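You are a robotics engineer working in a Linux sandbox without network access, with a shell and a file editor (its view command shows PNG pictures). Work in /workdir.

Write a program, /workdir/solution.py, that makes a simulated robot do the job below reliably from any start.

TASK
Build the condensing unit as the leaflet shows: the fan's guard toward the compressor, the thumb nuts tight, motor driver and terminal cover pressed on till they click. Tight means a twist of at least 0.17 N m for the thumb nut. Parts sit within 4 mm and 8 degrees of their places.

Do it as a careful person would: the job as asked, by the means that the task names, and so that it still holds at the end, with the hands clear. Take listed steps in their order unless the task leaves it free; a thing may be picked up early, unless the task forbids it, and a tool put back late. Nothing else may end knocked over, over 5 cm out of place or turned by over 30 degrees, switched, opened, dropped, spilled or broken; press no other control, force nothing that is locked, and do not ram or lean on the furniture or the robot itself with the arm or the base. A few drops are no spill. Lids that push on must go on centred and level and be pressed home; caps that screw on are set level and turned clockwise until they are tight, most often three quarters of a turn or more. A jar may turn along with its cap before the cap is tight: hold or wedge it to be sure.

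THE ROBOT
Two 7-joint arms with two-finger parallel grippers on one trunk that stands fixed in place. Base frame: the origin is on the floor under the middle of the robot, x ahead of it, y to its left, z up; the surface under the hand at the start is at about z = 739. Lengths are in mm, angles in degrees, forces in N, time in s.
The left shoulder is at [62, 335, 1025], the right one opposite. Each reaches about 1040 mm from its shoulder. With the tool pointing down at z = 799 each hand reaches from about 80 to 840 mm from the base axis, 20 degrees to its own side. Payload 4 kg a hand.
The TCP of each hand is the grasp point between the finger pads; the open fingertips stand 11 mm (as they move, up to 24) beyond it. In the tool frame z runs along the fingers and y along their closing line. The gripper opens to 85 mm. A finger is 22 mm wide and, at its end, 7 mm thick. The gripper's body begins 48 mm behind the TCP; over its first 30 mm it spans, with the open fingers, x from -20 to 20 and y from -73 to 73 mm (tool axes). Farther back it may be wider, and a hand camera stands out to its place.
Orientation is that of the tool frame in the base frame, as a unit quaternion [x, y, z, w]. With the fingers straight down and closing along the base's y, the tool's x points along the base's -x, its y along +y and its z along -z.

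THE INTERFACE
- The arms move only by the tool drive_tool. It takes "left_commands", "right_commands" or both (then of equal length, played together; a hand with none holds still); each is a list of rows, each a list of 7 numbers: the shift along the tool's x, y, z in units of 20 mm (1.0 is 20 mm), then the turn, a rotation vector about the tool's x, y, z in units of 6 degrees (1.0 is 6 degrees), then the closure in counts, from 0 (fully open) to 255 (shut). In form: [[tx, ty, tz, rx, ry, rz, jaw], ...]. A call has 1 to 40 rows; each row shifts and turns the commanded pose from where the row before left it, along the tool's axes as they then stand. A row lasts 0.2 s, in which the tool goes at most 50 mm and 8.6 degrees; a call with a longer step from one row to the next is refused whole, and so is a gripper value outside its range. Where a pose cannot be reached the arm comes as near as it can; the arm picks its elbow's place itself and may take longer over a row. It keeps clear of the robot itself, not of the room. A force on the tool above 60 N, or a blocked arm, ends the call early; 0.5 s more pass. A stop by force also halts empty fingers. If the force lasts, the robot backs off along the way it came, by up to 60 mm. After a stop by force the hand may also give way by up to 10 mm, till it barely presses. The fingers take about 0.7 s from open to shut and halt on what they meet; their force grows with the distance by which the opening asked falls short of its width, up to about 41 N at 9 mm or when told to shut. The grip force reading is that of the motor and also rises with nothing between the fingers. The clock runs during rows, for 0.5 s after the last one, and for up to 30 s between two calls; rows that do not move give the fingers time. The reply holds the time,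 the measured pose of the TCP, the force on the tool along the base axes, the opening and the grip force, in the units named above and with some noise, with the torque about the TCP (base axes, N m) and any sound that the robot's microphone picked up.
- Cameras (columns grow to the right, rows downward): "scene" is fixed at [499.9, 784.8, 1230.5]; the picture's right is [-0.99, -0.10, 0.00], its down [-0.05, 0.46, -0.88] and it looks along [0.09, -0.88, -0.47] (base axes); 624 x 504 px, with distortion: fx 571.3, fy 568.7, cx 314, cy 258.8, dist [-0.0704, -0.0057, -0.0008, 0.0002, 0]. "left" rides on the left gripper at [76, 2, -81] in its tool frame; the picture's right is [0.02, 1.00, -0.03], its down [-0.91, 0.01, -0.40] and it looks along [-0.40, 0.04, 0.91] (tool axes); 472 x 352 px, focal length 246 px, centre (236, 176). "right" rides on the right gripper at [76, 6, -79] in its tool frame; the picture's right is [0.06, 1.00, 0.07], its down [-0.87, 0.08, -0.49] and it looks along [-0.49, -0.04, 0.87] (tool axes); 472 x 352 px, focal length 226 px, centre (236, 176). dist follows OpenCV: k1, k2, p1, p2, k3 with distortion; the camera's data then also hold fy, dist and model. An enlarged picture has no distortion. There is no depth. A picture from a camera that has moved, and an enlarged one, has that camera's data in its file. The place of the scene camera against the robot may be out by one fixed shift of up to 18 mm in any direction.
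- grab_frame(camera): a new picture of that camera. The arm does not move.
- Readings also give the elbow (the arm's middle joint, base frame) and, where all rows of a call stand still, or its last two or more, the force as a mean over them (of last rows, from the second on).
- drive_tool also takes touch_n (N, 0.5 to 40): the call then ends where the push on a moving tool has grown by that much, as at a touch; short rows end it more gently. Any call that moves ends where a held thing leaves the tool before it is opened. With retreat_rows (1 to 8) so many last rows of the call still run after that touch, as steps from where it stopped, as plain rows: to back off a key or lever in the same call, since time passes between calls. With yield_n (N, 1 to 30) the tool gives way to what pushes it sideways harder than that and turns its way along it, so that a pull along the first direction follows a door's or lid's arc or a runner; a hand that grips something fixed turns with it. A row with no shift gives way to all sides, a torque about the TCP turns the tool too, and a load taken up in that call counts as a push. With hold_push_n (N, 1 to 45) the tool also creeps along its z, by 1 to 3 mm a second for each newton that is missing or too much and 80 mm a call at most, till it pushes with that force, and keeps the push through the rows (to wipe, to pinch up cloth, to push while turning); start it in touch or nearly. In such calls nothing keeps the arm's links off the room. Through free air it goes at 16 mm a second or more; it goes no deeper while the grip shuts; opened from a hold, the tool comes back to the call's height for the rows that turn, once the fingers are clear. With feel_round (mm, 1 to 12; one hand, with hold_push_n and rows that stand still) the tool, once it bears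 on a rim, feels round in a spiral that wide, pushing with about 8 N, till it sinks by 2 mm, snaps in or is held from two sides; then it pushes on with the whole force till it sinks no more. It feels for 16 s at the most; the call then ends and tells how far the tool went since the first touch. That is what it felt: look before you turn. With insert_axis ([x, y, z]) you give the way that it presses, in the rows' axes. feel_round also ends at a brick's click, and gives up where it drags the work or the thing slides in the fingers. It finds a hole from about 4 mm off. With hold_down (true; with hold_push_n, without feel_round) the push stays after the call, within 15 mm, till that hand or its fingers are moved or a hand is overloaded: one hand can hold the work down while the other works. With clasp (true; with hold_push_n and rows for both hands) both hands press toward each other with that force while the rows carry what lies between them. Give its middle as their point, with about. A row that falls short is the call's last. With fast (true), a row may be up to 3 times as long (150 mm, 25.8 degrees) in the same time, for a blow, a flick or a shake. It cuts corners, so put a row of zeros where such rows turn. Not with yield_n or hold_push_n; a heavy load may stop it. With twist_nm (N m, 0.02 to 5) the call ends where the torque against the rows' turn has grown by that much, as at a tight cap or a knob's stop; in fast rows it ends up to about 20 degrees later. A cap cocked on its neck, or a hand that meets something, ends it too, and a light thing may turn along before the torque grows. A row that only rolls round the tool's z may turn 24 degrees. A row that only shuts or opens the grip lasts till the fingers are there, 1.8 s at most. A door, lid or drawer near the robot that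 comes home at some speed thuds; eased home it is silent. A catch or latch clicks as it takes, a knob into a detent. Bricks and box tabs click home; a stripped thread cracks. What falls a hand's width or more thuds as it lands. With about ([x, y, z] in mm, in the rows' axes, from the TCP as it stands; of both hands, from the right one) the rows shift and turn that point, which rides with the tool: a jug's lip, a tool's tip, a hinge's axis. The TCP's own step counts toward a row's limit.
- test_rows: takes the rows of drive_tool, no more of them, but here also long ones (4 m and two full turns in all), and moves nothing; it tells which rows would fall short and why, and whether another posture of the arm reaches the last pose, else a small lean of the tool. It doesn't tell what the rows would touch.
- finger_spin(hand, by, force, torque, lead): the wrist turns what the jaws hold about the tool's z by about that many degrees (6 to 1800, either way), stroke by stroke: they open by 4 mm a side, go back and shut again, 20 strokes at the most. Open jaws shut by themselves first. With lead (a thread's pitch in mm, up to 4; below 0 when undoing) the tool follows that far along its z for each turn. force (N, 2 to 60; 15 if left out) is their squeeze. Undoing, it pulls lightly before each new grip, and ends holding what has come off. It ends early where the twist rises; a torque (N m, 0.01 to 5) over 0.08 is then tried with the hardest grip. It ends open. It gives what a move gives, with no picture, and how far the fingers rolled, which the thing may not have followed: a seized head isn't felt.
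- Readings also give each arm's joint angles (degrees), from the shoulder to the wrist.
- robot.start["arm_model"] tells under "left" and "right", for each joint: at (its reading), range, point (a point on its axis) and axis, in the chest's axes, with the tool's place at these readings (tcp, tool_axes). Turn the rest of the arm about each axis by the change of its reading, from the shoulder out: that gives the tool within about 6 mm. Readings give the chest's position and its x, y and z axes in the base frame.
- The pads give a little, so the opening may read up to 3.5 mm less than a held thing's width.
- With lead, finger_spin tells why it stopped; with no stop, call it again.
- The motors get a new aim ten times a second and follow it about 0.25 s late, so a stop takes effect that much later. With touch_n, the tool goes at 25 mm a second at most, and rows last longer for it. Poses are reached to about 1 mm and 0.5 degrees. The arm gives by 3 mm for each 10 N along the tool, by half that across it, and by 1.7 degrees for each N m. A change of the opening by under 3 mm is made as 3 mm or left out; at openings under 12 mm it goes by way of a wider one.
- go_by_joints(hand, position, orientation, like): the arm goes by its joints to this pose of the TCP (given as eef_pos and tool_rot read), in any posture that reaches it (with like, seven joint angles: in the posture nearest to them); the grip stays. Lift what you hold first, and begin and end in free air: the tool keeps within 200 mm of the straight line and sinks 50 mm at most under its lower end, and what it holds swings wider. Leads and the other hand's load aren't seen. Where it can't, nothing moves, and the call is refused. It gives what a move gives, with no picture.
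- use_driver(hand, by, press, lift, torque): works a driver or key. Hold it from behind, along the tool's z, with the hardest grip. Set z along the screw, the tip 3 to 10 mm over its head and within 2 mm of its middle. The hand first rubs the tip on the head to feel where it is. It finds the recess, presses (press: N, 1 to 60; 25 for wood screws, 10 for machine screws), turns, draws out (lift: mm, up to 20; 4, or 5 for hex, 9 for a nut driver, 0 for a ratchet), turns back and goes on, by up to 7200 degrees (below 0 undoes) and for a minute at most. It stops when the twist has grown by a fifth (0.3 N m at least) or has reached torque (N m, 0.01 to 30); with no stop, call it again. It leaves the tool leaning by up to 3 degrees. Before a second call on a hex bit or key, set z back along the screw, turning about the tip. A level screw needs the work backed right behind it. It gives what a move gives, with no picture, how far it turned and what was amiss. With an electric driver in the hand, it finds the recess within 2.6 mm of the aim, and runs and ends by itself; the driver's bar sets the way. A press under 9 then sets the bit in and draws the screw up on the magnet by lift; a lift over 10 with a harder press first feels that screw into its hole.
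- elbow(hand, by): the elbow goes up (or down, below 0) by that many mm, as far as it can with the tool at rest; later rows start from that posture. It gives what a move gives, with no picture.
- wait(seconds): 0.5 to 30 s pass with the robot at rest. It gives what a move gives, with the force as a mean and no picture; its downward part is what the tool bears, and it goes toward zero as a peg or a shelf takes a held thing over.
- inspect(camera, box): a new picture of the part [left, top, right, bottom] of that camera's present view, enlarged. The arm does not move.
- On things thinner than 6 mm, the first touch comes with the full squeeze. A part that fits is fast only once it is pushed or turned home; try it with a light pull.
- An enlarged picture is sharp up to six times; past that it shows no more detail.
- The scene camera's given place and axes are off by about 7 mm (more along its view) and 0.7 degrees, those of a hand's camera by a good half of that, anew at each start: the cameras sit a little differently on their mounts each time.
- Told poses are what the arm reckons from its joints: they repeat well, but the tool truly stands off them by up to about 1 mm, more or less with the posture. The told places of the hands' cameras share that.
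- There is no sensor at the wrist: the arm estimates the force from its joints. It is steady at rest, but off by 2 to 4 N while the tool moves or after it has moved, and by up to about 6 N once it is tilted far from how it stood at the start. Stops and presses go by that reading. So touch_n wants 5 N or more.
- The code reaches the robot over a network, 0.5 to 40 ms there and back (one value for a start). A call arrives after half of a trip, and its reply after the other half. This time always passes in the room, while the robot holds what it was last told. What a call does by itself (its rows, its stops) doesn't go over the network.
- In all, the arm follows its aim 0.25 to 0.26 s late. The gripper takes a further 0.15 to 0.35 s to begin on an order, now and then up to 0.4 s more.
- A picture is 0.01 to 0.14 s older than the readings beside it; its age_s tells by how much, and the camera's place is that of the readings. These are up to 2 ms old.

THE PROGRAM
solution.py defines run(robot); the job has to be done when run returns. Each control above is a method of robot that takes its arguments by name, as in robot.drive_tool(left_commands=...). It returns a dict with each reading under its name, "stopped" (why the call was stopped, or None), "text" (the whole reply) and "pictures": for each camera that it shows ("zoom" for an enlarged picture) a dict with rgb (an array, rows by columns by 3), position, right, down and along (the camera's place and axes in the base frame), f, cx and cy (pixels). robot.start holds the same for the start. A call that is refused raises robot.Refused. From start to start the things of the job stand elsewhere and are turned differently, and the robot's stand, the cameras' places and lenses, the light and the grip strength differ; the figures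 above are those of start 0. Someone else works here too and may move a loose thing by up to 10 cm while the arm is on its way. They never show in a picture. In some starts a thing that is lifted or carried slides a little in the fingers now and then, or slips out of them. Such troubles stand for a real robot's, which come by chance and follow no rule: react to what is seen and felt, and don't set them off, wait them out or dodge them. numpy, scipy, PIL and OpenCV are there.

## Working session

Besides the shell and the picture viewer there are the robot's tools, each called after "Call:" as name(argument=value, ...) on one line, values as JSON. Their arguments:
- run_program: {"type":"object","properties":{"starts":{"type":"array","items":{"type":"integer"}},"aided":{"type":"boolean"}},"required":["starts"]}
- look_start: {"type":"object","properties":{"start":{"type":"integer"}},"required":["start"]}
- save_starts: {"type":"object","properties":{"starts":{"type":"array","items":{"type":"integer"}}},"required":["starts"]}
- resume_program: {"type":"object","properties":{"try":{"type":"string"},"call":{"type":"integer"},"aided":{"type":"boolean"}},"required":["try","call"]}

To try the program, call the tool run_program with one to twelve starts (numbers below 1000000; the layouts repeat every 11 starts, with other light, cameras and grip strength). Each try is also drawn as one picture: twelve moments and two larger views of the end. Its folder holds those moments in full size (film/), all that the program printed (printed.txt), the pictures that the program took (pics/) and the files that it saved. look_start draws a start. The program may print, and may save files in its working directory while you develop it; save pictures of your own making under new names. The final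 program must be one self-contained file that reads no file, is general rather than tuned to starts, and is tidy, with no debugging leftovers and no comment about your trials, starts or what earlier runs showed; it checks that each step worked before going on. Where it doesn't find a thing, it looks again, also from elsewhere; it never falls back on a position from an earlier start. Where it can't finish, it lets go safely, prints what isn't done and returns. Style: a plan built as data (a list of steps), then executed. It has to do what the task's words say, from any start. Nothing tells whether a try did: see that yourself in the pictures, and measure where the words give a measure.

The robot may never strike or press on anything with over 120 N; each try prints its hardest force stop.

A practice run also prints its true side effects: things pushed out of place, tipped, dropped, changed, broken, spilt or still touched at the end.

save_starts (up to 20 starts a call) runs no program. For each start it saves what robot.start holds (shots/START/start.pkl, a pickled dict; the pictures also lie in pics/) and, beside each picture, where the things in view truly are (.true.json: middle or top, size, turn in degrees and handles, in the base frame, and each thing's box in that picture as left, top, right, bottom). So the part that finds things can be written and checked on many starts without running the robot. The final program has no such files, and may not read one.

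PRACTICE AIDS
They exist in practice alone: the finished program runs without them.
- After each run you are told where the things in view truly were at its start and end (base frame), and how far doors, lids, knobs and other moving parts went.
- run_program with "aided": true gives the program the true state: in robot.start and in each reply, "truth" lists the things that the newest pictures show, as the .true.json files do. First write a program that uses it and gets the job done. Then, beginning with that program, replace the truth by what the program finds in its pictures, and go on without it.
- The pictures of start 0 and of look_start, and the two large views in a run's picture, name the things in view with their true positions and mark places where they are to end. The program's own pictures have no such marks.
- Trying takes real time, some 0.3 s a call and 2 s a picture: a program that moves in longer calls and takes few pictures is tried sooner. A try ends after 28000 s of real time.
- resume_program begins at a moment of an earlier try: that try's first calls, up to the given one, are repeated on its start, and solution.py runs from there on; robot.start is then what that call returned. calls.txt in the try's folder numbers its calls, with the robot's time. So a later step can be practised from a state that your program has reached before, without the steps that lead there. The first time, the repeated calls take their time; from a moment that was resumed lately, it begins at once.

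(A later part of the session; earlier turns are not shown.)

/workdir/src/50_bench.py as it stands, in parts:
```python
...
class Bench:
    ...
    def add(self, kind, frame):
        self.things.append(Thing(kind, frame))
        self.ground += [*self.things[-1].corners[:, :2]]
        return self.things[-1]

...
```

Call:
run_program(starts=[11,12,13,14,15,16,17,18,19,20,21], aided=true)

```text
start 11: the program ran to its end; ended at 1210 s after 640 calls; force stops 0; side effects: none; picture: runs/021_start11/film.png
truly, at the start (base frame, mm): compressor mount middle [553.0, -300.0, 746.0], turned -79.0 degrees; compressor mount middle [604.0, -345.0, 746.0], turned -85.0 degrees; compressor mount middle [514.0, -421.0, 746.0], turned -91.0 degrees; small compressor middle [696.0, -388.0, 792.0], turned -118.0 degrees; guarded fan middle [699.0, 115.0, 782.0], turned -120.0 degrees; finned condenser middle [689.0, 255.0, 806.0], turned 88.0 degrees; small receiver middle [751.0, 195.0, 806.0], turned -68.0 degrees; discharge pipe middle [691.0, 315.0, 764.0], turned 178.0 degrees; liquid pipe middle [636.0, 195.0, 765.0], turned 178.0 degrees; thumb nut middle [481.0, -259.0, 746.0], turned -94.0 degrees; thumb nut middle [607.0, -547.0, 746.0], turned -70.0 degrees; thumb nut middle [555.0, -381.0, 746.0], turned -90.0 degrees; terminal cover middle [498.0, -304.0, 747.0], turned -121.0 degrees; motor driver middle [708.0, -522.0, 762.0], turned -25.0 degrees; parts board middle [689.0, 251.0, 746.0], turned -92.0 degrees; base pan middle [742.0, -101.0, 759.0], turned -80.0 degrees
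truly, at the end (base frame, mm): compressor mount middle [732.0, -243.0, 758.0], turned -55.0 degrees; compressor mount middle [754.0, -145.0, 758.0], turned -22.0 degrees; compressor mount middle [658.0, -175.0, 758.0], turned -55.0 degrees; small compressor middle [719.0, -201.0, 819.0], turned -73.0 degrees; guarded fan middle [674.0, -50.0, 793.0], turned -72.0 degrees; finned condenser middle [664.0, -19.0, 811.0], turned 107.0 degrees; small receiver middle [609.0, -122.0, 811.0], turned -68.0 degrees; discharge pipe middle [681.0, 229.0, 761.0], turned 174.0 degrees; liquid pipe middle [587.0, 120.0, 748.0], turned 75.0 degrees; thumb nut middle [754.0, -145.0, 784.0], turned 1.0 degrees; thumb nut middle [657.0, -175.0, 784.0], turned -43.0 degrees; thumb nut middle [731.0, -243.0, 784.0], turned 179.0 degrees; terminal cover middle [712.0, -199.0, 852.0], turned -62.0 degrees; motor driver middle [639.0, -244.0, 774.0], turned -73.0 degrees
   ! 177 the right arm was stopped on its way
   ! 319 the left arm was stopped on its way
   ! 362 no liquid pipe was found
FAILED set the liquid pipe: no liquid pipe was found
   ! 412 the discharge pipe does not go into its seat
   ! 494 the discharge pipe is not where it was
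   ! 543 the discharge pipe is not where it was
   ! 592 the discharge pipe is not where it was
   ! 639 the discharge pipe is not where it was
FAILED set the discharge pipe: the discharge pipe is not where it was
The condensing unit is built.

start 12: the program ran to its end; ended at 728 s after 371 calls; force stops 0; side effects: none; picture: runs/021_start12/film.png
truly, at the start (base frame, mm): compressor mount middle [699.0, -68.0, 742.0], turned -41.0 degrees; compressor mount middle [750.0, -161.0, 742.0], turned -111.0 degrees; compressor mount middle [611.0, -158.0, 742.0], turned -110.0 degrees; small compressor middle [879.0, -108.0, 791.0], turned -62.0 degrees; guarded fan middle [653.0, 343.0, 781.0], turned -78.0 degrees; finned condenser middle [606.0, 511.0, 806.0], turned 89.0 degrees; small receiver middle [673.0, 448.0, 806.0], turned -68.0 degrees; discharge pipe middle [607.0, 576.0, 762.0], turned 179.0 degrees; liquid pipe middle [550.0, 446.0, 763.0], turned 179.0 degrees; thumb nut middle [685.0, -131.0, 742.0], turned -90.0 degrees; thumb nut middle [556.0, -5.0, 742.0], turned -91.0 degrees; thumb nut middle [627.0, -246.0, 742.0], turned -97.0 degrees; terminal cover middle [697.0, -214.0, 743.0], turned -95.0 degrees; motor driver middle [929.0, -251.0, 759.0], turned 13.0 degrees
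truly, at the end (base frame, mm): compressor mount middle [731.0, 80.0, 754.0], turned -18.0 degrees; compressor mount middle [634.0, 33.0, 754.0], turned -90.0 degrees; compressor mount middle [642.0, 140.0, 754.0], turned -75.0 degrees; small compressor middle [659.0, 72.0, 819.0], turned -125.0 degrees; guarded fan middle [756.0, 210.0, 793.0], turned -124.0 degrees; finned condenser middle [776.0, 238.0, 812.0], turned 56.0 degrees; small receiver middle [654.0, 215.0, 812.0], turned -41.0 degrees; discharge pipe middle [754.0, 149.0, 888.0], turned -142.0 degrees; liquid pipe middle [690.0, 243.0, 889.0], turned -142.0 degrees; thumb nut middle [633.0, 33.0, 782.0], turned -74.0 degrees; thumb nut middle [730.0, 80.0, 782.0], turned -76.0 degrees; thumb nut middle [641.0, 141.0, 782.0], turned -88.0 degrees; terminal cover middle [657.0, 79.0, 855.0], turned -94.0 degrees; motor driver middle [571.0, 110.0, 772.0], turned 55.0 degrees; parts board middle [606.0, 507.0, 742.0], turned -91.0 degrees
   ! 161 the base pan does not come within reach
The condensing unit is built.

start 13: the program ran to its end; ended at 612 s after 336 calls; force stops 0; side effects: none; picture: runs/021_start13/film.png
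truly, at the start (base frame, mm): compressor mount middle [600.0, -98.0, 743.0], turned -90.0 degrees; compressor mount middle [643.0, -213.0, 743.0], turned -92.0 degrees; compressor mount middle [650.0, -422.0, 743.0], turned -136.0 degrees; small compressor middle [763.0, -293.0, 791.0], turned -72.0 degrees; guarded fan middle [848.0, 171.0, 780.0], turned -76.0 degrees; finned condenser middle [652.0, 307.0, 805.0], turned 84.0 degrees; small receiver middle [712.0, 240.0, 805.0], turned 63.0 degrees; discharge pipe middle [659.0, 370.0, 762.0], turned 174.0 degrees; liquid pipe middle [592.0, 248.0, 763.0], turned 174.0 degrees; thumb nut middle [538.0, -136.0, 743.0], turned -56.0 degrees; thumb nut middle [523.0, -239.0, 743.0], turned -75.0 degrees; thumb nut middle [483.0, -389.0, 743.0], turned -126.0 degrees; terminal cover middle [606.0, -403.0, 744.0], turned -89.0 degrees; motor driver middle [780.0, -428.0, 760.0], turned 15.0 degrees; parts board middle [652.0, 304.0, 743.0], turned -96.0 degrees; base pan middle [764.0, -47.0, 756.0], turned -82.0 degrees
truly, at the end (base frame, mm): compressor mount middle [704.0, -175.0, 755.0], turned -91.0 degrees; compressor mount middle [728.0, -73.0, 755.0], turned -39.0 degrees; compressor mount middle [627.0, -103.0, 755.0], turned -95.0 degrees; small compressor middle [690.0, -132.0, 819.0], turned -73.0 degrees; guarded fan middle [644.0, 26.0, 792.0], turned -73.0 degrees; finned condenser middle [634.0, 59.0, 811.0], turned 107.0 degrees; small receiver middle [577.0, -49.0, 811.0], turned 79.0 degrees; discharge pipe middle [690.0, -12.0, 885.0], turned 89.0 degrees; liquid pipe middle [578.0, -4.0, 886.0], turned 90.0 degrees; thumb nut middle [727.0, -73.0, 781.0], turned -44.0 degrees; thumb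 nut middle [704.0, -176.0, 781.0], turned -165.0 degrees; thumb nut middle [627.0, -104.0, 781.0], turned 39.0 degrees; terminal cover middle [683.0, -129.0, 853.0], turned -14.0 degrees; motor driver middle [608.0, -176.0, 772.0], turned 107.0 degrees; parts board middle [652.0, 304.0, 743.0], turned -96.0 degrees
The condensing unit is built.

start 14: the program ran to its end; ended at 682 s after 357 calls; force stops 0; side effects: none; picture: runs/021_start14/film.png
truly, at the start (base frame, mm): compressor mount middle [569.0, 12.0, 753.0], turned -56.0 degrees; compressor mount middle [632.0, -164.0, 753.0], turned -92.0 degrees; compressor mount middle [679.0, -150.0, 753.0], turned -51.0 degrees; small compressor middle [828.0, -114.0, 799.0], turned -91.0 degrees; guarded fan middle [666.0, 349.0, 789.0], turned -96.0 degrees; finned condenser middle [677.0, 495.0, 812.0], turned 79.0 degrees; small receiver middle [728.0, 427.0, 812.0], turned 65.0 degrees; discharge pipe middle [688.0, 554.0, 771.0], turned 169.0 degrees; liquid pipe middle [615.0, 445.0, 772.0], turned 169.0 degrees; thumb nut middle [540.0, -52.0, 753.0], turned -64.0 degrees; thumb nut middle [580.0, -51.0, 753.0], turned -62.0 degrees; thumb nut middle [556.0, -150.0, 753.0], turned -48.0 degrees; terminal cover middle [691.0, -195.0, 754.0], turned -91.0 degrees; motor driver middle [903.0, -262.0, 769.0], turned -37.0 degrees
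truly, at the end (base frame, mm): compressor mount middle [718.0, 116.0, 764.0], turned -39.0 degrees; compressor mount middle [621.0, 92.0, 764.0], turned -67.0 degrees; compressor mount middle [691.0, 20.0, 764.0], turned -76.0 degrees; small compressor middle [680.0, 62.0, 825.0], turned -76.0 degrees; guarded fan middle [644.0, 213.0, 800.0], turned -76.0 degrees; finned condenser middle [636.0, 245.0, 817.0], turned 104.0 degrees; small receiver middle [576.0, 146.0, 817.0], turned -9.0 degrees; discharge pipe middle [685.0, 175.0, 888.0], turned 87.0 degrees; liquid pipe middle [579.0, 188.0, 889.0], turned 86.0 degrees; thumb nut middle [690.0, 20.0, 789.0], turned -93.0 degrees; thumb nut middle [717.0, 116.0, 789.0], turned -45.0 degrees; thumb nut middle [621.0, 91.0, 789.0], turned -31.0 degrees; terminal cover middle [673.0, 65.0, 857.0], turned 153.0 degrees; motor driver middle [599.0, 24.0, 780.0], turned 104.0 degrees; parts board middle [676.0, 492.0, 753.0], turned -101.0 degrees
   ! 225 the right arm was stopped on its way
The condensing unit is built.

start 15: the program ran to its end; ended at 682 s after 365 calls; force stops 0; side effects: none; picture: runs/021_start15/film.png
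truly, at the start (base frame, mm): compressor mount middle [554.0, -301.0, 745.0], turned -58.0 degrees; compressor mount middle [534.0, -137.0, 745.0], turned -71.0 degrees; compressor mount middle [606.0, -256.0, 745.0], turned -89.0 degrees; small compressor middle [775.0, -236.0, 795.0], turned -80.0 degrees; guarded fan middle [671.0, 231.0, 784.0], turned -95.0 degrees; finned condenser middle [710.0, 373.0, 810.0], turned 89.0 degrees; small receiver middle [778.0, 307.0, 810.0], turned 67.0 degrees; discharge pipe middle [711.0, 438.0, 765.0], turned 179.0 degrees; liquid pipe middle [651.0, 306.0, 766.0], turned 179.0 degrees; thumb nut middle [583.0, -209.0, 745.0], turned -94.0 degrees; thumb nut middle [537.0, -248.0, 745.0], turned -114.0 degrees; thumb nut middle [577.0, -104.0, 745.0], turned -105.0 degrees; terminal cover middle [635.0, -414.0, 746.0], turned -101.0 degrees; motor driver middle [764.0, -341.0, 762.0], turned 10.0 degrees; base pan middle [752.0, 13.0, 759.0], turned -80.0 degrees
truly, at the end (base frame, mm): compressor mount middle [597.0, -50.0, 757.0], turned 2.0 degrees; compressor mount middle [701.0, -11.0, 757.0], turned -17.0 degrees; compressor mount middle [682.0, -120.0, 757.0], turned -69.0 degrees; small compressor middle [666.0, -76.0, 824.0], turned -69.0 degrees; guarded fan middle [606.0, 87.0, 796.0], turned -69.0 degrees; finned condenser middle [593.0, 120.0, 816.0], turned 111.0 degrees; small receiver middle [541.0, 4.0, 816.0], turned 82.0 degrees; discharge pipe middle [656.0, 49.0, 894.0], turned 93.0 degrees; liquid pipe middle [538.0, 51.0, 895.0], turned 93.0 degrees; thumb nut middle [700.0, -12.0, 784.0], turned -109.0 degrees; thumb nut middle [596.0, -51.0, 784.0], turned -165.0 degrees; thumb nut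 middle [682.0, -121.0, 784.0], turned 119.0 degrees; terminal cover middle [658.0, -74.0, 860.0], turned -25.0 degrees; motor driver middle [581.0, -128.0, 775.0], turned 111.0 degrees; parts board middle [709.0, 368.0, 744.0], turned -91.0 degrees
   ! 82 the fingers did not get hold of the mount
The condensing unit is built.

start 16: the program ran to its end; ended at 647 s after 359 calls; force stops 0; side effects: none; picture: runs/021_start16/film.png
truly, at the start (base frame, mm): compressor mount middle [629.0, -245.0, 752.0], turned -69.0 degrees; compressor mount middle [566.0, -268.0, 752.0], turned -98.0 degrees; compressor mount middle [604.0, -350.0, 752.0], turned -105.0 degrees; small compressor middle [729.0, -256.0, 801.0], turned -99.0 degrees; guarded fan middle [810.0, 173.0, 790.0], turned -93.0 degrees; finned condenser middle [680.0, 336.0, 815.0], turned 96.0 degrees; small receiver middle [754.0, 281.0, 815.0], turned -153.0 degrees; discharge pipe middle [674.0, 400.0, 771.0], turned -174.0 degrees; liquid pipe middle [632.0, 265.0, 772.0], turned -173.0 degrees; thumb nut middle [506.0, -164.0, 752.0], turned -102.0 degrees; thumb nut middle [537.0, -235.0, 752.0], turned -84.0 degrees; thumb nut middle [543.0, -384.0, 752.0], turned -63.0 degrees; terminal cover middle [654.0, -371.0, 753.0], turned -96.0 degrees; motor driver middle [676.0, -441.0, 769.0], turned 41.0 degrees; base pan middle [738.0, -18.0, 766.0], turned -95.0 degrees; parts board middle [681.0, 332.0, 752.0], turned -84.0 degrees
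truly, at the end (base frame, mm): compressor mount middle [752.0, -59.0, 764.0], turned -96.0 degrees; compressor mount middle [689.0, -146.0, 764.0], turned -36.0 degrees; compressor mount middle [645.0, -48.0, 764.0], turned -71.0 degrees; small compressor middle [693.0, -101.0, 829.0], turned -96.0 degrees; guarded fan middle [713.0, 67.0, 802.0], turned -96.0 degrees; finned condenser middle [716.0, 101.0, 821.0], turned 84.0 degrees; small receiver middle [619.0, 23.0, 821.0], turned -152.0 degrees; discharge pipe middle [740.0, 13.0, 898.0], turned 66.0 degrees; liquid pipe middle [638.0, 66.0, 899.0], turned 66.0 degrees; thumb nut middle [751.0, -60.0, 792.0], turned -89.0 degrees; thumb nut middle [688.0, -147.0, 792.0], turned -179.0 degrees; thumb nut middle [644.0, -48.0, 792.0], turned -103.0 degrees; terminal cover middle [688.0, -95.0, 865.0], turned -64.0 degrees; motor driver middle [597.0, -109.0, 781.0], turned 84.0 degrees; parts board middle [681.0, 332.0, 752.0], turned -84.0 degrees
   ! 127 the base pan did not follow the hand
   ! 146 the base pan is not where it was
The condensing unit is built.

start 17: the program ran to its end; ended at 668 s after 384 calls; force stops 0; side effects: none; picture: runs/021_start17/film.png
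truly, at the start (base frame, mm): compressor mount middle [658.0, -324.0, 750.0], turned -98.0 degrees; compressor mount middle [553.0, -303.0, 750.0], turned -69.0 degrees; compressor mount middle [592.0, -364.0, 750.0], turned -77.0 degrees; small compressor middle [761.0, -356.0, 799.0], turned -104.0 degrees; guarded fan middle [775.0, 130.0, 788.0], turned -99.0 degrees; finned condenser middle [712.0, 325.0, 813.0], turned 86.0 degrees; small receiver middle [776.0, 258.0, 813.0], turned -69.0 degrees; discharge pipe middle [717.0, 389.0, 769.0], turned 176.0 degrees; liquid pipe middle [653.0, 263.0, 770.0], turned 176.0 degrees; thumb nut middle [514.0, -210.0, 750.0], turned -73.0 degrees; thumb nut middle [484.0, -299.0, 750.0], turned -102.0 degrees; thumb nut middle [523.0, -384.0, 750.0], turned -120.0 degrees; terminal cover middle [474.0, -412.0, 751.0], turned -74.0 degrees; motor driver middle [666.0, -496.0, 767.0], turned -33.0 degrees; base pan middle [720.0, -90.0, 763.0], turned -103.0 degrees; parts board middle [712.0, 321.0, 749.0], turned -94.0 degrees
truly, at the end (base frame, mm): compressor mount middle [739.0, -152.0, 762.0], turned -78.0 degrees; compressor mount middle [665.0, -231.0, 762.0], turned -53.0 degrees; compressor mount middle [634.0, -128.0, 762.0], turned -61.0 degrees; small compressor middle [675.0, -186.0, 827.0], turned -103.0 degrees; guarded fan middle [715.0, -21.0, 800.0], turned -103.0 degrees; finned condenser middle [723.0, 12.0, 819.0], turned 77.0 degrees; small receiver middle [618.0, -53.0, 819.0], turned -39.0 degrees; discharge pipe middle [736.0, -80.0, 895.0], turned -121.0 degrees; liquid pipe middle [641.0, -14.0, 896.0], turned 59.0 degrees; thumb nut middle [738.0, -152.0, 788.0], turned -75.0 degrees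; thumb nut middle [665.0, -231.0, 788.0], turned 158.0 degrees; thumb nut middle [633.0, -128.0, 788.0], turned 164.0 degrees; terminal cover middle [670.0, -181.0, 862.0], turned -27.0 degrees; motor driver middle [579.0, -182.0, 779.0], turned 77.0 degrees; parts board middle [712.0, 321.0, 749.0], turned -94.0 degrees
   ! 203 the motor driver slipped in the fingers
   ! 321 the left arm was stopped on its way
The condensing unit is built.

start 18: the program ran to its end; ended at 820 s after 397 calls; force stops 0; side effects: none; picture: runs/021_start18/film.png
truly, at the start (base frame, mm): compressor mount middle [631.0, -245.0, 754.0], turned -86.0 degrees; compressor mount middle [602.0, -32.0, 754.0], turned -126.0 degrees; compressor mount middle [627.0, -74.0, 754.0], turned -73.0 degrees; small compressor middle [833.0, -124.0, 806.0], turned -54.0 degrees; guarded fan middle [705.0, 345.0, 795.0], turned -74.0 degrees; finned condenser middle [678.0, 525.0, 822.0], turned 75.0 degrees; small receiver middle [730.0, 442.0, 822.0], turned 102.0 degrees; discharge pipe middle [696.0, 591.0, 775.0], turned 165.0 degrees; liquid pipe middle [602.0, 473.0, 776.0], turned 165.0 degrees; thumb nut middle [534.0, -83.0, 754.0], turned -78.0 degrees; thumb nut middle [716.0, -78.0, 754.0], turned -119.0 degrees; thumb nut middle [620.0, -146.0, 754.0], turned -81.0 degrees; terminal cover middle [723.0, -275.0, 755.0], turned -118.0 degrees; motor driver middle [824.0, -271.0, 772.0], turned 10.0 degrees; base pan middle [730.0, 138.0, 769.0], turned -83.0 degrees; parts board middle [677.0, 521.0, 753.0], turned -105.0 degrees
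truly, at the end (base frame, mm): compressor mount middle [606.0, 57.0, 767.0], turned -43.0 degrees; compressor mount middle [716.0, 89.0, 767.0], turned -104.0 degrees; compressor mount middle [690.0, -21.0, 767.0], turned -73.0 degrees; small compressor middle [674.0, 26.0, 837.0], turned -73.0 degrees; guarded fan middle [625.0, 199.0, 808.0], turned -73.0 degrees; finned condenser middle [615.0, 235.0, 828.0], turned 107.0 degrees; small receiver middle [551.0, 119.0, 828.0], turned 28.0 degrees; discharge pipe middle [676.0, 157.0, 910.0], turned 89.0 degrees; liquid pipe middle [553.0, 167.0, 911.0], turned 88.0 degrees; thumb nut middle [605.0, 57.0, 795.0], turned -107.0 degrees; thumb nut middle [716.0, 90.0, 795.0], turned -180.0 degrees; terminal cover middle [667.0, 29.0, 874.0], turned -57.0 degrees; motor driver middle [584.0, -22.0, 785.0], turned 106.0 degrees; parts board middle [677.0, 521.0, 753.0], turned -105.0 degrees
   ! 208 the motor driver is not where it was
   ! 228 the motor driver slipped in the fingers
   ! 257 the right arm was stopped on its way
The condensing unit is built.

start 19: the program ran to its end; ended at 812 s after 400 calls; force stops 0; side effects: none; picture: runs/021_start19/film.png
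truly, at the start (base frame, mm): compressor mount middle [503.0, -256.0, 741.0], turned -84.0 degrees; compressor mount middle [598.0, -221.0, 741.0], turned -120.0 degrees; compressor mount middle [532.0, -225.0, 741.0], turned -137.0 degrees; small compressor middle [757.0, -272.0, 787.0], turned -85.0 degrees; guarded fan middle [792.0, 213.0, 777.0], turned -94.0 degrees; finned condenser middle [716.0, 393.0, 801.0], turned 55.0 degrees; small receiver middle [735.0, 307.0, 801.0], turned 66.0 degrees; discharge pipe middle [752.0, 442.0, 759.0], turned 145.0 degrees; liquid pipe middle [638.0, 372.0, 760.0], turned 145.0 degrees; thumb nut middle [538.0, -140.0, 741.0], turned -62.0 degrees; thumb nut middle [546.0, -301.0, 741.0], turned -88.0 degrees; thumb nut middle [743.0, -176.0, 741.0], turned -103.0 degrees; terminal cover middle [617.0, -399.0, 742.0], turned -119.0 degrees; motor driver middle [721.0, -391.0, 757.0], turned -15.0 degrees; base pan middle [728.0, 14.0, 754.0], turned -94.0 degrees; parts board middle [714.0, 390.0, 740.0], turned -125.0 degrees
truly, at the end (base frame, mm): compressor mount middle [642.0, -27.0, 752.0], turned -60.0 degrees; compressor mount middle [744.0, -28.0, 752.0], turned -73.0 degrees; compressor mount middle [692.0, -116.0, 752.0], turned -147.0 degrees; small compressor middle [692.0, -72.0, 814.0], turned -91.0 degrees; guarded fan middle [696.0, 88.0, 788.0], turned -91.0 degrees; finned condenser middle [696.0, 121.0, 806.0], turned 89.0 degrees; small receiver middle [611.0, 38.0, 806.0], turned 7.0 degrees; discharge pipe middle [727.0, 39.0, 879.0], turned -108.0 degrees; liquid pipe middle [625.0, 79.0, 880.0], turned 72.0 degrees; thumb nut middle [691.0, -116.0, 777.0], turned -18.0 degrees; thumb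 nut middle [641.0, -27.0, 777.0], turned -91.0 degrees; thumb nut middle [743.0, -28.0, 777.0], turned -118.0 degrees; terminal cover middle [687.0, -68.0, 847.0], turned -73.0 degrees; motor driver middle [602.0, -88.0, 768.0], turned 89.0 degrees; parts board middle [714.0, 390.0, 740.0], turned -125.0 degrees
   ! 134 the base pan did not follow the hand
   ! 154 the base pan is not where it was
The condensing unit is built.

start 20: the program ran to its end; ended at 956 s after 498 calls; force stops 0; side effects: none; picture: runs/021_start20/film.png
truly, at the start (base frame, mm): compressor mount middle [484.0, 213.0, 746.0], turned -57.0 degrees; compressor mount middle [588.0, 276.0, 746.0], turned -17.0 degrees; compressor mount middle [544.0, 156.0, 746.0], turned -70.0 degrees; small compressor middle [783.0, 341.0, 795.0], turned -60.0 degrees; guarded fan middle [393.0, 640.0, 784.0], turned -45.0 degrees; finned condenser middle [385.0, 845.0, 809.0], turned 127.0 degrees; small receiver middle [477.0, 836.0, 809.0], turned -141.0 degrees; discharge pipe middle [346.0, 896.0, 765.0], turned -143.0 degrees; liquid pipe middle [380.0, 758.0, 766.0], turned -143.0 degrees; thumb nut middle [695.0, 234.0, 746.0], turned -38.0 degrees; thumb nut middle [605.0, 189.0, 746.0], turned -88.0 degrees; thumb nut middle [606.0, 99.0, 746.0], turned -54.0 degrees; terminal cover middle [652.0, 52.0, 747.0], turned -37.0 degrees; motor driver middle [883.0, 279.0, 763.0], turned 27.0 degrees; parts board middle [387.0, 841.0, 745.0], turned -53.0 degrees
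truly, at the end (base frame, mm): compressor mount middle [665.0, 423.0, 758.0], turned -27.0 degrees; compressor mount middle [585.0, 497.0, 758.0], turned -48.0 degrees; compressor mount middle [561.0, 391.0, 758.0], turned -68.0 degrees; small compressor middle [620.0, 434.0, 823.0], turned -13.0 degrees; guarded fan middle [454.0, 472.0, 796.0], turned -13.0 degrees; finned condenser middle [395.0, 801.0, 818.0], turned 131.0 degrees; small receiver middle [487.0, 374.0, 815.0], turned -143.0 degrees; discharge pipe middle [347.0, 897.0, 765.0], turned -143.0 degrees; liquid pipe middle [381.0, 759.0, 766.0], turned -143.0 degrees; thumb nut middle [585.0, 497.0, 786.0], turned -68.0 degrees; thumb nut middle [665.0, 423.0, 786.0], turned -90.0 degrees; thumb nut middle [561.0, 391.0, 786.0], turned -11.0 degrees; terminal cover middle [614.0, 429.0, 859.0], turned -21.0 degrees; motor driver middle [617.0, 337.0, 775.0], turned -13.0 degrees; base pan middle [523.0, 436.0, 759.0], turned -13.0 degrees
   ! 271 the left arm was stopped on its way
   ! 289 the condenser did not come up with the hand
   ! 312 the condenser did not come up with the hand
   ! 335 the condenser did not come up with the hand
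   ! 358 the condenser did not come up with the hand
FAILED set the condenser: the condenser did not come up with the hand
   ! 364 the condenser was not found
   ! 374 there is no free spot for the liquid pipe
   ! 380 there is no free spot for the liquid pipe
   ! 386 there is no free spot for the liquid pipe
   ! 392 there is no free spot for the liquid pipe
FAILED set the liquid pipe: there is no free spot for the liquid pipe
   ! 402 the condenser is not where it was
   ! 424 the condenser is not where it was
   ! 446 the condenser is not where it was
   ! 468 the condenser is not where it was
   ! 490 the condenser is not where it was
FAILED set the discharge pipe: the condenser is not where it was
The condensing unit is built.

start 21: the program ran to its end; ended at 1041 s after 550 calls; force stops 0; side effects: none; picture: runs/021_start21/film.png
truly, at the start (base frame, mm): compressor mount middle [501.0, -182.0, 749.0], turned -94.0 degrees; compressor mount middle [563.0, -372.0, 749.0], turned -94.0 degrees; compressor mount middle [574.0, -415.0, 749.0], turned -78.0 degrees; small compressor middle [695.0, -446.0, 800.0], turned -108.0 degrees; guarded fan middle [738.0, 82.0, 789.0], turned -107.0 degrees; finned condenser middle [726.0, 243.0, 815.0], turned 86.0 degrees; small receiver middle [794.0, 172.0, 815.0], turned 78.0 degrees; discharge pipe middle [731.0, 311.0, 769.0], turned 176.0 degrees; liquid pipe middle [663.0, 177.0, 770.0], turned 176.0 degrees; thumb nut middle [484.0, -534.0, 749.0], turned -130.0 degrees; thumb nut middle [455.0, -356.0, 749.0], turned -78.0 degrees; thumb nut middle [533.0, -437.0, 749.0], turned -99.0 degrees; terminal cover middle [547.0, -309.0, 750.0], turned -129.0 degrees; motor driver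 middle [610.0, -556.0, 767.0], turned -21.0 degrees; leaflet middle [947.0, -439.0, 865.0], turned -114.0 degrees
truly, at the end (base frame, mm): compressor mount middle [668.0, -196.0, 761.0], turned -91.0 degrees; compressor mount middle [766.0, -253.0, 761.0], turned -33.0 degrees; compressor mount middle [667.0, -310.0, 761.0], turned -90.0 degrees; small compressor middle [692.0, -267.0, 830.0], turned -120.0 degrees; guarded fan middle [785.0, -115.0, 802.0], turned -121.0 degrees; finned condenser middle [803.0, -84.0, 822.0], turned 60.0 degrees; small receiver middle [516.0, 20.0, 760.0], turned 177.0 degrees; discharge pipe middle [734.0, 321.0, 774.0], turned 179.0 degrees; liquid pipe middle [663.0, 177.0, 770.0], turned 176.0 degrees; thumb nut middle [668.0, -196.0, 789.0], turned -180.0 degrees; thumb nut middle [667.0, -310.0, 789.0], turned 148.0 degrees; thumb nut middle [766.0, -254.0, 789.0], turned -60.0 degrees; terminal cover middle [689.0, -260.0, 867.0], turned -158.0 degrees; motor driver middle [596.0, -233.0, 779.0], turned 60.0 degrees
   ! 260 the left arm was stopped on its way
   ! 307 no receiver was found
FAILED set the receiver: no receiver was found
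   ! 322 the receiver was not found
   ! 365 the receiver was not found
   ! 404 the receiver was not found
   ! 443 the receiver was not found
   ! 482 the receiver was not found
FAILED set the liquid pipe: the receiver was not found
   ! 491 the discharge pipe did not come up with the hand
   ! 549 no discharge pipe was found
FAILED set the discharge pipe: no discharge pipe was found
The condensing unit is built.
```

```bash
cd /workdir; for r in runs/021_start*; do echo $r; grep -n "left the tool\|thud\|blocked" $r/log.txt | cut -c1-420; done
```

```text
runs/021_start11
177:177 drive_tool {'right_commands': 24} 341.1 [614.2, -336.0, 900.9] [2.3, 1.0, -1.3] [-0.27, 0.24, -0.01] 11.1 0.1 [-9.4, 41.5, -16.3, 74.9, 11.9, 65.4, -33.2] ['heard: thud', 'stopped in row 9 (right hand): the held thing left the tool; the commanded pose is now the measured one']
319:319 drive_tool {'left_commands': 30} 576.7 [634.6, 171.5, 939.7] [1.0, 0.2, 1.6] [-0.03, 0.23, 0.09] 8.5 0.0 [14.0, 39.6, -3.4, 69.3, 3.4, 65.5, -8.8] ['stopped in row 8 (left hand): the held thing left the tool; the commanded pose is now the measured one']
runs/021_start12
runs/021_start13
136:136 drive_tool {'right_commands': 18} 267.4 [587.6, -38.1, 771.8] [0.2, -1.2, -1.7] [-0.02, 0.29, -0.12] 35.2 0.9 [18.5, 57.6, -21.5, 69.6, 21.6, 56.4, -29.5] ['stopped in row 18 (right hand): the held thing left the tool; the commanded pose is now the measured one']
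runs/021_start14
225:225 drive_tool {'right_commands': 23} 434.1 [683.1, -74.2, 934.5] [-0.1, -1.5, 0.0] [0.12, -0.02, -0.07] 11.2 0.2 [13.2, 48.3, -17.8, 56.4, 11.5, 65.3, 8.8] ['heard: thud', 'stopped in row 12 (right hand): the held thing left the tool; the commanded pose is now the measured one']
runs/021_start15
runs/021_start16
122:122 drive_tool {'left_commands': 16} 225.5 [585.4, 34.3, 781.9] [-0.3, -0.8, -0.8] [0.15, -0.15, -0.01] 32.4 0.0 [24.2, 55.1, -10.2, 69.7, 9.9, 55.8, -6.3] ['stopped in row 16 (left hand): the held thing left the tool; the commanded pose is now the measured one']
runs/021_start17
321:321 drive_tool {'left_commands': 21} 560.6 [708.2, 325.8, 967.0] [2.7, 2.6, -0.6] [-0.43, 0.19, -0.12] 6.1 0.1 [-2.9, 37.5, -4.9, 70.7, 2.5, 54.1, 2.0] ['stopped in row 4 (left hand): the held thing left the tool; the commanded pose is now the measured one']
runs/021_start18
126:126 drive_tool {'left_commands': 16} 262.3 [574.8, 164.0, 783.4] [0.5, -1.2, 0.2] [0.18, -0.1, -0.09] 36.0 0.1 [9.7, 48.9, -13.8, 84.9, 13.8, 47.8, -11.1] ['stopped in row 15 (left hand): the held thing left the tool; the commanded pose is now the measured one']
257:257 drive_tool {'right_commands': 30} 559.6 [766.7, -325.5, 860.7] [0.4, 1.6, 0.3] [-0.31, 0.08, 0.09] 15.7 0.1 [1.7, 60.5, 7.3, 41.1, -8.6, 72.8, 20.8] ['stopped in row 5 (right hand): the held thing left the tool; the commanded pose is now the measured one']
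runs/021_start19
130:130 drive_tool {'left_commands': 15} 264.2 [577.8, 48.1, 769.8] [-0.4, -1.8, 0.5] [0.2, 0.09, -0.08] 30.1 0.1 [23.0, 54.6, -11.0, 73.9, 11.7, 52.2, -7.9] ['stopped in row 15 (left hand): the held thing left the tool; the commanded pose is now the measured one']
runs/021_start20
271:271 drive_tool {'left_commands': 24} 440.3 [393.5, 753.4, 982.4] [0.7, -0.3, 0.5] [-0.08, 0.13, -0.11] 5.3 0.2 [-61.7, 35.5, -18.3, 70.4, 10.9, 75.8, -2.9] ['heard: thud', 'stopped in row 8 (left hand): the held thing left the tool; the commanded pose is now the measured one']
runs/021_start21
260:260 drive_tool {'left_commands': 25} 462.9 [662.1, -105.1, 991.6] [-0.9, -0.4, -0.9] [0.25, -0.3, -0.1] 30.4 0.1 [32.1, 53.7, -16.0, 35.7, 16.2, 74.3, -11.3] ['heard: thud', 'stopped in row 21 (left hand): the held thing left the tool; the commanded pose is now the measured one']
490:490 drive_tool {'right_commands': 5} 937.9 [721.5, 308.0, 815.2] [-0.8, -0.5, -0.3] [0.03, 0.03, 0.34] 7.2 0.1 [59.5, 80.1, 30.0, 29.6, 12.7, 33.5, -88.3] ['stopped in row 5 (right hand): the held thing left the tool; the commanded pose is now the measured one']
```

```bash
cd /workdir && for r in runs/021_start*; do echo $r; grep "in hand" $r/dev.txt | python3 -c "
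import sys,re
for l in sys.stdin:
    v=[float(x) for x in re.findall(r'-?\d+\.\d*',l)]
    if v[-1]<0.72 or max(map(abs,v[:3]))>1.5 or max(map(abs,v[3:6]))>1.5: print('  ',l.strip())
"; tail -n 400 $r/dev.txt | grep "==" | tail -1; done
```

```text
runs/021_start11
[362] == set the discharge pipe 711
runs/021_start12
[353] == set the discharge pipe 744
runs/021_start13
[319] == set the discharge pipe 677
runs/021_start14
[325] == set the discharge pipe 669
runs/021_start15
   [202] in hand thumb nut [-0.12  0.42 -0.02  0.11  1.65  0.48] support 0.88
[348] == set the discharge pipe 703
runs/021_start16
[341] == set the discharge pipe 676
runs/021_start17
   [203] in hand motor driver [ 0.24 -0.2   0.06 -0.59  0.68  0.08] support 0.33
   [206] in hand motor driver [ 0.01  0.    0.02  0.14  0.59 -0.56] support 0.31
   [250] in hand terminal cover [ 1.68 -0.17  0.06 -0.01 -0.7   0.04] support 0.57
   [256] in hand terminal cover [ 0.29 -0.18  0.04  0.08  0.02 -0.03] support 0.56
   [262] in hand terminal cover [-0.5   0.24  0.07 -0.06 -0.02  0.1 ] support 0.6
   [268] in hand terminal cover [ 0.21  0.29  0.06 -0.12  0.04  0.22] support 0.57
[366] == set the discharge pipe 737
runs/021_start18
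   [228] in hand motor driver [-0.13  0.01  0.19 -0.3   0.23  0.03] support 0.49
   [231] in hand motor driver [-0.19 -0.09 -0.08 -0.25  0.25  0.16] support 0.44
[380] == set the discharge pipe 836
runs/021_start19
[382] == set the discharge pipe 815
runs/021_start20
   [255] in hand receiver [-0.43  0.35 -0.   -0.09  0.01 -0.13] support 0.65
   [289] in hand condenser [ 0.13  0.16 -0.01 -0.    1.08 -0.05] support 0.52
   [292] in hand condenser [ 0.04  0.12 -0.01  0.04  0.87 -0.05] support 0.47
   [312] in hand condenser [ 0.5   0.   -0.01  0.1   0.15 -0.18] support 0.5
   [315] in hand condenser [ 0.55  0.27 -0.    0.14  0.1  -0.23] support 0.46
   [335] in hand condenser [ 0.52 -0.33  0.    0.03  0.34  0.05] support 0.44
   [338] in hand condenser [-0.07 -0.12 -0.    0.13  0.84  0.13] support 0.49
   [358] in hand condenser [ 0.62  0.23 -0.01 -0.15  1.62 -0.01] support 0.51
   [361] in hand condenser [ 1.06  0.05 -0.01 -0.08  0.15 -0.13] support 0.5
[392] == set the discharge pipe 1019
runs/021_start21
   [491] in hand discharge pipe [-0.49 -0.2  -0.    0.05 -0.09 -0.62] support 0.31
[482] == set the discharge pipe 884
```

```bash
cd /workdir && cat > dev/tr.py <<'E'
import sys,pickle,glob
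def truths(run):
    f=open(glob.glob(f'/workdir/runs/{run}*/truth.pkl')[0],'rb'); out=[]
    while True:
        try: out.append(pickle.load(f))
        except EOFError: return out
if __name__=='__main__':
    seen=set(); lo=int(sys.argv[2]); hi=int(sys.argv[3]) if len(sys.argv)>3 else 99999
    for n,name,tr in truths(sys.argv[1]):
        for t in tr:
            k=(t['name'],*[round(c/3) for c in t.get('centre',[0,0,0])],round(t.get('tilt',0)/4))
            if k not in seen and lo<=n<=hi: print(n,name,t['name'],t.get('centre'),'yaw',t.get('yaw'),'tilt',t.get('tilt'),t.get('size'),t.get('foot_top_z'))
            seen.add(k)
E
python3 dev/tr.py 021_start11 170 215; echo; python3 dev/tr.py 021_start11 312; echo; python3 dev/tr.py 021_start14 220 260;echo; python3 dev/tr.py 021_start17 196 340; echo; python3 dev/tr.py 021_start18 200 290; echo; python3 dev/tr.py 021_start20 265 300; echo; python3 dev/tr.py 021_start21 255 310
```

```text
175 drive_tool thumb nut [555.0, -380.0, 772.0] yaw -90.0 tilt 0 [22.0, 22.0, 15.0] [764.0, 779.0]
177 drive_tool thumb nut [599.0, -350.0, 746.0] yaw -108.0 tilt 0 [22.0, 22.0, 15.0] [739.0, 754.0]
195 drive_tool thumb nut [598.0, -350.0, 771.0] yaw -108.0 tilt 0 [22.0, 22.0, 15.0] [764.0, 779.0]
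197 drive_tool thumb nut [732.0, -242.0, 840.0] yaw 176.0 tilt 1 [22.0, 22.0, 15.0] [833.0, 848.0]
200 drive_tool thumb nut [732.0, -242.0, 796.0] yaw 176.0 tilt 0 [22.0, 22.0, 15.0] [788.0, 803.0]
201 drive_tool thumb nut [731.0, -243.0, 784.0] yaw 179.0 tilt 0 [22.0, 22.0, 15.0] [776.0, 791.0]
210 drive_tool thumb nut [607.0, -546.0, 772.0] yaw -70.0 tilt 1 [22.0, 22.0, 15.0] [764.0, 780.0]
212 drive_tool thumb nut [653.0, -174.0, 840.0] yaw -54.0 tilt 1 [22.0, 22.0, 15.0] [832.0, 848.0]
215 drive_tool thumb nut [657.0, -174.0, 796.0] yaw -53.0 tilt 1 [22.0, 22.0, 15.0] [788.0, 803.0]

317 drive_tool liquid pipe [635.0, 195.0, 790.0] yaw 178.0 tilt 1 [94.0, 19.0, 42.0] [769.0, 811.0]
319 drive_tool liquid pipe [605.0, 118.0, 757.0] yaw 71.0 tilt 128 [94.0, 19.0, 42.0] [735.0, 779.0]
320 drive_tool liquid pipe [587.0, 120.0, 748.0] yaw 75.0 tilt 90 [94.0, 19.0, 42.0] [739.0, 758.0]
368 drive_tool discharge pipe [691.0, 315.0, 789.0] yaw 178.0 tilt 0 [176.0, 16.0, 40.0] [769.0, 809.0]
370 drive_tool discharge pipe [709.0, -72.0, 942.0] yaw 90.0 tilt 4 [176.0, 16.0, 40.0] [922.0, 963.0]
374 drive_tool discharge pipe [718.0, -86.0, 900.0] yaw 90.0 tilt 4 [176.0, 16.0, 40.0] [879.0, 921.0]
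375 drive_tool discharge pipe [719.0, -86.0, 892.0] yaw 89.0 tilt 5 [176.0, 16.0, 40.0] [871.0, 913.0]
376 drive_tool discharge pipe [718.0, -87.0, 892.0] yaw 89.0 tilt 5 [176.0, 16.0, 40.0] [871.0, 913.0]
377 drive_tool discharge pipe [710.0, -72.0, 943.0] yaw 90.0 tilt 5 [176.0, 16.0, 40.0] [922.0, 965.0]
381 drive_tool discharge pipe [719.0, -87.0, 899.0] yaw 90.0 tilt 5 [176.0, 16.0, 40.0] [878.0, 921.0]
382 drive_tool discharge pipe [719.0, -87.0, 892.0] yaw 90.0 tilt 6 [176.0, 16.0, 40.0] [871.0, 913.0]
384 drive_tool discharge pipe [710.0, -73.0, 943.0] yaw 90.0 tilt 6 [176.0, 16.0, 40.0] [922.0, 964.0]
388 drive_tool discharge pipe [720.0, -87.0, 900.0] yaw 90.0 tilt 6 [176.0, 16.0, 40.0] [879.0, 922.0]
391 drive_tool discharge pipe [711.0, -74.0, 942.0] yaw 90.0 tilt 10 [176.0, 16.0, 40.0] [918.0, 967.0]
396 drive_tool discharge pipe [718.0, -87.0, 892.0] yaw 90.0 tilt 11 [176.0, 16.0, 40.0] [871.0, 913.0]
397 drive_tool discharge pipe [720.0, -87.0, 892.0] yaw 90.0 tilt 11 [176.0, 16.0, 40.0] [871.0, 913.0]
402 drive_tool discharge pipe [720.0, -86.0, 901.0] yaw 90.0 tilt 11 [176.0, 16.0, 40.0] [880.0, 923.0]
404 drive_tool discharge pipe [721.0, -86.0, 893.0] yaw 90.0 tilt 11 [176.0, 16.0, 40.0] [871.0, 914.0]
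405 drive_tool discharge pipe [711.0, -74.0, 944.0] yaw 90.0 tilt 10 [176.0, 16.0, 40.0] [921.0, 966.0]
409 drive_tool discharge pipe [720.0, -89.0, 901.0] yaw 90.0 tilt 11 [176.0, 16.0, 40.0] [879.0, 922.0]
411 drive_tool discharge pipe [722.0, -89.0, 893.0] yaw 90.0 tilt 11 [176.0, 16.0, 40.0] [871.0, 914.0]
412 drive_tool discharge pipe [711.0, -74.0, 943.0] yaw 90.0 tilt 11 [176.0, 16.0, 40.0] [921.0, 965.0]
413 drive_tool discharge pipe [711.0, -74.0, 944.0] yaw 90.0 tilt 11 [176.0, 16.0, 40.0] [922.0, 965.0]
414 drive_tool discharge pipe [680.0, 310.0, 826.0] yaw 178.0 tilt 11 [176.0, 16.0, 40.0] [804.0, 848.0]
416 drive_tool discharge pipe [691.0, 318.0, 783.0] yaw 178.0 tilt 11 [176.0, 16.0, 40.0] [761.0, 806.0]
417 drive_tool discharge pipe [691.0, 317.0, 773.0] yaw 178.0 tilt 11 [176.0, 16.0, 40.0] [752.0, 794.0]
418 drive_tool discharge pipe [692.0, 317.0, 773.0] yaw 178.0 tilt 12 [176.0, 16.0, 40.0] [752.0, 795.0]
419 drive_tool discharge pipe [678.0, 310.0, 825.0] yaw 178.0 tilt 12 [176.0, 16.0, 40.0] [803.0, 847.0]
426 drive_tool discharge pipe [693.0, 318.0, 784.0] yaw 178.0 tilt 11 [176.0, 16.0, 40.0] [762.0, 805.0]
442 drive_tool discharge pipe [692.0, 316.0, 772.0] yaw 178.0 tilt 12 [176.0, 16.0, 40.0] [751.0, 794.0]
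443 drive_tool discharge pipe [692.0, 316.0, 773.0] yaw 178.0 tilt 12 [176.0, 16.0, 40.0] [751.0, 794.0]
445 drive_tool discharge pipe [681.0, 309.0, 773.0] yaw 178.0 tilt 11 [176.0, 16.0, 40.0] [752.0, 794.0]
446 drive_tool discharge pipe [681.0, 307.0, 773.0] yaw 178.0 tilt 20 [176.0, 16.0, 40.0] [751.0, 794.0]
447 drive_tool discharge pipe [681.0, 229.0, 761.0] yaw 174.0 tilt 90 [176.0, 16.0, 40.0] [753.0, 769.0]

223 drive_tool terminal cover [691.0, -195.0, 779.0] yaw -91.0 tilt 0 [23.0, 23.0, 17.0] [771.0, 788.0]
225 drive_tool terminal cover [638.0, -54.0, 754.0] yaw -162.0 tilt 0 [23.0, 23.0, 17.0] [746.0, 763.0]
246 drive_tool terminal cover [639.0, -53.0, 779.0] yaw -162.0 tilt 0 [23.0, 23.0, 17.0] [771.0, 788.0]
248 drive_tool terminal cover [672.0, 64.0, 918.0] yaw 153.0 tilt 0 [23.0, 23.0, 17.0] [910.0, 927.0]
251 drive_tool terminal cover [673.0, 64.0, 874.0] yaw 153.0 tilt 0 [23.0, 23.0, 17.0] [866.0, 883.0]
252 drive_tool terminal cover [673.0, 64.0, 859.0] yaw 153.0 tilt 0 [23.0, 23.0, 17.0] [850.0, 867.0]

196 drive_tool motor driver [579.0, -182.0, 839.0] yaw 77.0 tilt 0 [70.0, 26.0, 50.0] [814.0, 864.0]
199 drive_tool motor driver [580.0, -182.0, 780.0] yaw 77.0 tilt 0 [70.0, 26.0, 50.0] [755.0, 805.0]
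202 drive_tool motor driver [579.0, -182.0, 818.0] yaw 77.0 tilt 0 [70.0, 26.0, 50.0] [792.0, 843.0]
205 drive_tool motor driver [667.0, -496.0, 807.0] yaw -33.0 tilt 0 [70.0, 26.0, 50.0] [782.0, 832.0]
207 drive_tool motor driver [668.0, -496.0, 767.0] yaw -33.0 tilt 0 [70.0, 26.0, 50.0] [741.0, 792.0]
225 drive_tool motor driver [667.0, -497.0, 791.0] yaw -33.0 tilt 0 [70.0, 26.0, 50.0] [766.0, 816.0]
230 drive_tool motor driver [580.0, -183.0, 795.0] yaw 77.0 tilt 0 [70.0, 26.0, 50.0] [770.0, 820.0]
246 drive_tool terminal cover [474.0, -413.0, 751.0] yaw -74.0 tilt 0 [25.0, 25.0, 18.0] [741.0, 760.0]
247 drive_tool terminal cover [475.0, -412.0, 776.0] yaw -74.0 tilt 0 [25.0, 25.0, 18.0] [767.0, 785.0]
249 drive_tool terminal cover [670.0, -180.0, 921.0] yaw -27.0 tilt 0 [25.0, 25.0, 18.0] [912.0, 930.0]
252 drive_tool terminal cover [669.0, -181.0, 876.0] yaw -27.0 tilt 1 [25.0, 25.0, 18.0] [867.0, 885.0]
253 drive_tool terminal cover [670.0, -181.0, 863.0] yaw -27.0 tilt 2 [25.0, 25.0, 18.0] [854.0, 873.0]
255 drive_tool terminal cover [667.0, -182.0, 914.0] yaw -27.0 tilt 1 [25.0, 25.0, 18.0] [905.0, 923.0]
258 drive_tool terminal cover [669.0, -182.0, 877.0] yaw -27.0 tilt 1 [25.0, 25.0, 18.0] [867.0, 886.0]
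265 drive_tool terminal cover [670.0, -181.0, 868.0] yaw -27.0 tilt 1 [25.0, 25.0, 18.0] [859.0, 878.0]
267 drive_tool terminal cover [668.0, -182.0, 916.0] yaw -27.0 tilt 1 [25.0, 25.0, 18.0] [906.0, 925.0]
271 drive_tool terminal cover [668.0, -181.0, 870.0] yaw -27.0 tilt 2 [25.0, 25.0, 18.0] [860.0, 879.0]
272 drive_tool terminal cover [669.0, -181.0, 862.0] yaw -27.0 tilt 2 [25.0, 25.0, 18.0] [852.0, 872.0]
289 drive_tool guarded fan [775.0, 131.0, 813.0] yaw -99.0 tilt 0 [25.0, 92.0, 92.0] [766.0, 859.0]
291 drive_tool guarded fan [705.0, -19.0, 870.0] yaw -103.0 tilt 0 [25.0, 92.0, 92.0] [824.0, 916.0]
294 drive_tool guarded fan [716.0, -22.0, 828.0] yaw -103.0 tilt 0 [25.0, 92.0, 92.0] [781.0, 874.0]
295 drive_tool guarded fan [715.0, -21.0, 800.0] yaw -103.0 tilt 0 [25.0, 92.0, 92.0] [754.0, 846.0]
304 drive_tool small receiver [776.0, 258.0, 838.0] yaw -69.0 tilt 0 [40.0, 40.0, 130.0] [773.0, 903.0]
306 drive_tool small receiver [610.0, -49.0, 891.0] yaw -39.0 tilt 0 [40.0, 40.0, 130.0] [826.0, 957.0]
309 drive_tool small receiver [617.0, -54.0, 846.0] yaw -39.0 tilt 0 [40.0, 40.0, 130.0] [781.0, 912.0]
310 drive_tool small receiver [618.0, -53.0, 819.0] yaw -39.0 tilt 0 [40.0, 40.0, 130.0] [753.0, 884.0]
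319 drive_tool finned condenser [712.0, 325.0, 838.0] yaw 86.0 tilt 0 [22.0, 142.0, 130.0] [772.0, 903.0]
321 drive_tool finned condenser [713.0, 327.0, 813.0] yaw 87.0 tilt 2 [22.0, 142.0, 130.0] [747.0, 879.0]
322 drive_tool finned condenser [713.0, 323.0, 813.0] yaw 87.0 tilt 1 [22.0, 142.0, 130.0] [747.0, 878.0]

201 drive_tool thumb nut [605.0, 57.0, 808.0] yaw -108.0 tilt 1 [25.0, 25.0, 17.0] [799.0, 817.0]
202 drive_tool thumb nut [605.0, 57.0, 795.0] yaw -107.0 tilt 0 [25.0, 25.0, 17.0] [787.0, 804.0]
207 drive_tool motor driver [780.0, -338.0, 772.0] yaw 13.0 tilt 0 [75.0, 28.0, 54.0] [745.0, 799.0]
225 drive_tool motor driver [781.0, -339.0, 797.0] yaw 13.0 tilt 0 [75.0, 28.0, 54.0] [770.0, 824.0]
227 drive_tool motor driver [585.0, -27.0, 844.0] yaw 107.0 tilt 0 [75.0, 28.0, 54.0] [817.0, 871.0]
230 drive_tool motor driver [775.0, -340.0, 832.0] yaw 13.0 tilt 0 [75.0, 28.0, 54.0] [805.0, 859.0]
232 drive_tool motor driver [775.0, -340.0, 772.0] yaw 13.0 tilt 0 [75.0, 28.0, 54.0] [745.0, 799.0]
254 drive_tool motor driver [775.0, -341.0, 772.0] yaw 13.0 tilt 0 [75.0, 28.0, 54.0] [745.0, 799.0]
255 drive_tool motor driver [775.0, -341.0, 797.0] yaw 13.0 tilt 0 [75.0, 28.0, 54.0] [770.0, 824.0]
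257 drive_tool motor driver [781.0, -323.0, 772.0] yaw -4.0 tilt 0 [75.0, 28.0, 54.0] [745.0, 799.0]
276 drive_tool motor driver [781.0, -324.0, 797.0] yaw -4.0 tilt 0 [75.0, 28.0, 54.0] [770.0, 824.0]
278 drive_tool motor driver [585.0, -26.0, 846.0] yaw 107.0 tilt 0 [75.0, 28.0, 54.0] [819.0, 873.0]
281 drive_tool motor driver [584.0, -22.0, 801.0] yaw 107.0 tilt 0 [75.0, 28.0, 54.0] [774.0, 828.0]
282 drive_tool motor driver [584.0, -22.0, 786.0] yaw 106.0 tilt 0 [75.0, 28.0, 54.0] [760.0, 813.0]

269 drive_tool finned condenser [385.0, 845.0, 834.0] yaw 127.0 tilt 0 [22.0, 143.0, 131.0] [769.0, 900.0]
271 drive_tool finned condenser [394.0, 802.0, 818.0] yaw 131.0 tilt 0 [22.0, 143.0, 131.0] [753.0, 884.0]
288 drive_tool finned condenser [394.0, 802.0, 843.0] yaw 131.0 tilt 0 [22.0, 143.0, 131.0] [778.0, 909.0]
291 drive_tool finned condenser [395.0, 801.0, 881.0] yaw 131.0 tilt 0 [22.0, 143.0, 131.0] [816.0, 947.0]
293 drive_tool finned condenser [396.0, 802.0, 818.0] yaw 131.0 tilt 0 [22.0, 143.0, 131.0] [753.0, 884.0]

258 drive_tool small receiver [793.0, 172.0, 840.0] yaw 78.0 tilt 0 [42.0, 42.0, 138.0] [771.0, 909.0]
260 drive_tool small receiver [680.0, 15.0, 765.0] yaw -177.0 tilt 101 [42.0, 42.0, 138.0] [728.0, 803.0]
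261 drive_tool small receiver [544.0, 18.0, 761.0] yaw 175.0 tilt 90 [42.0, 42.0, 138.0] [737.0, 785.0]
262 drive_tool small receiver [515.0, 20.0, 760.0] yaw 177.0 tilt 91 [42.0, 42.0, 138.0] [732.0, 788.0]
```

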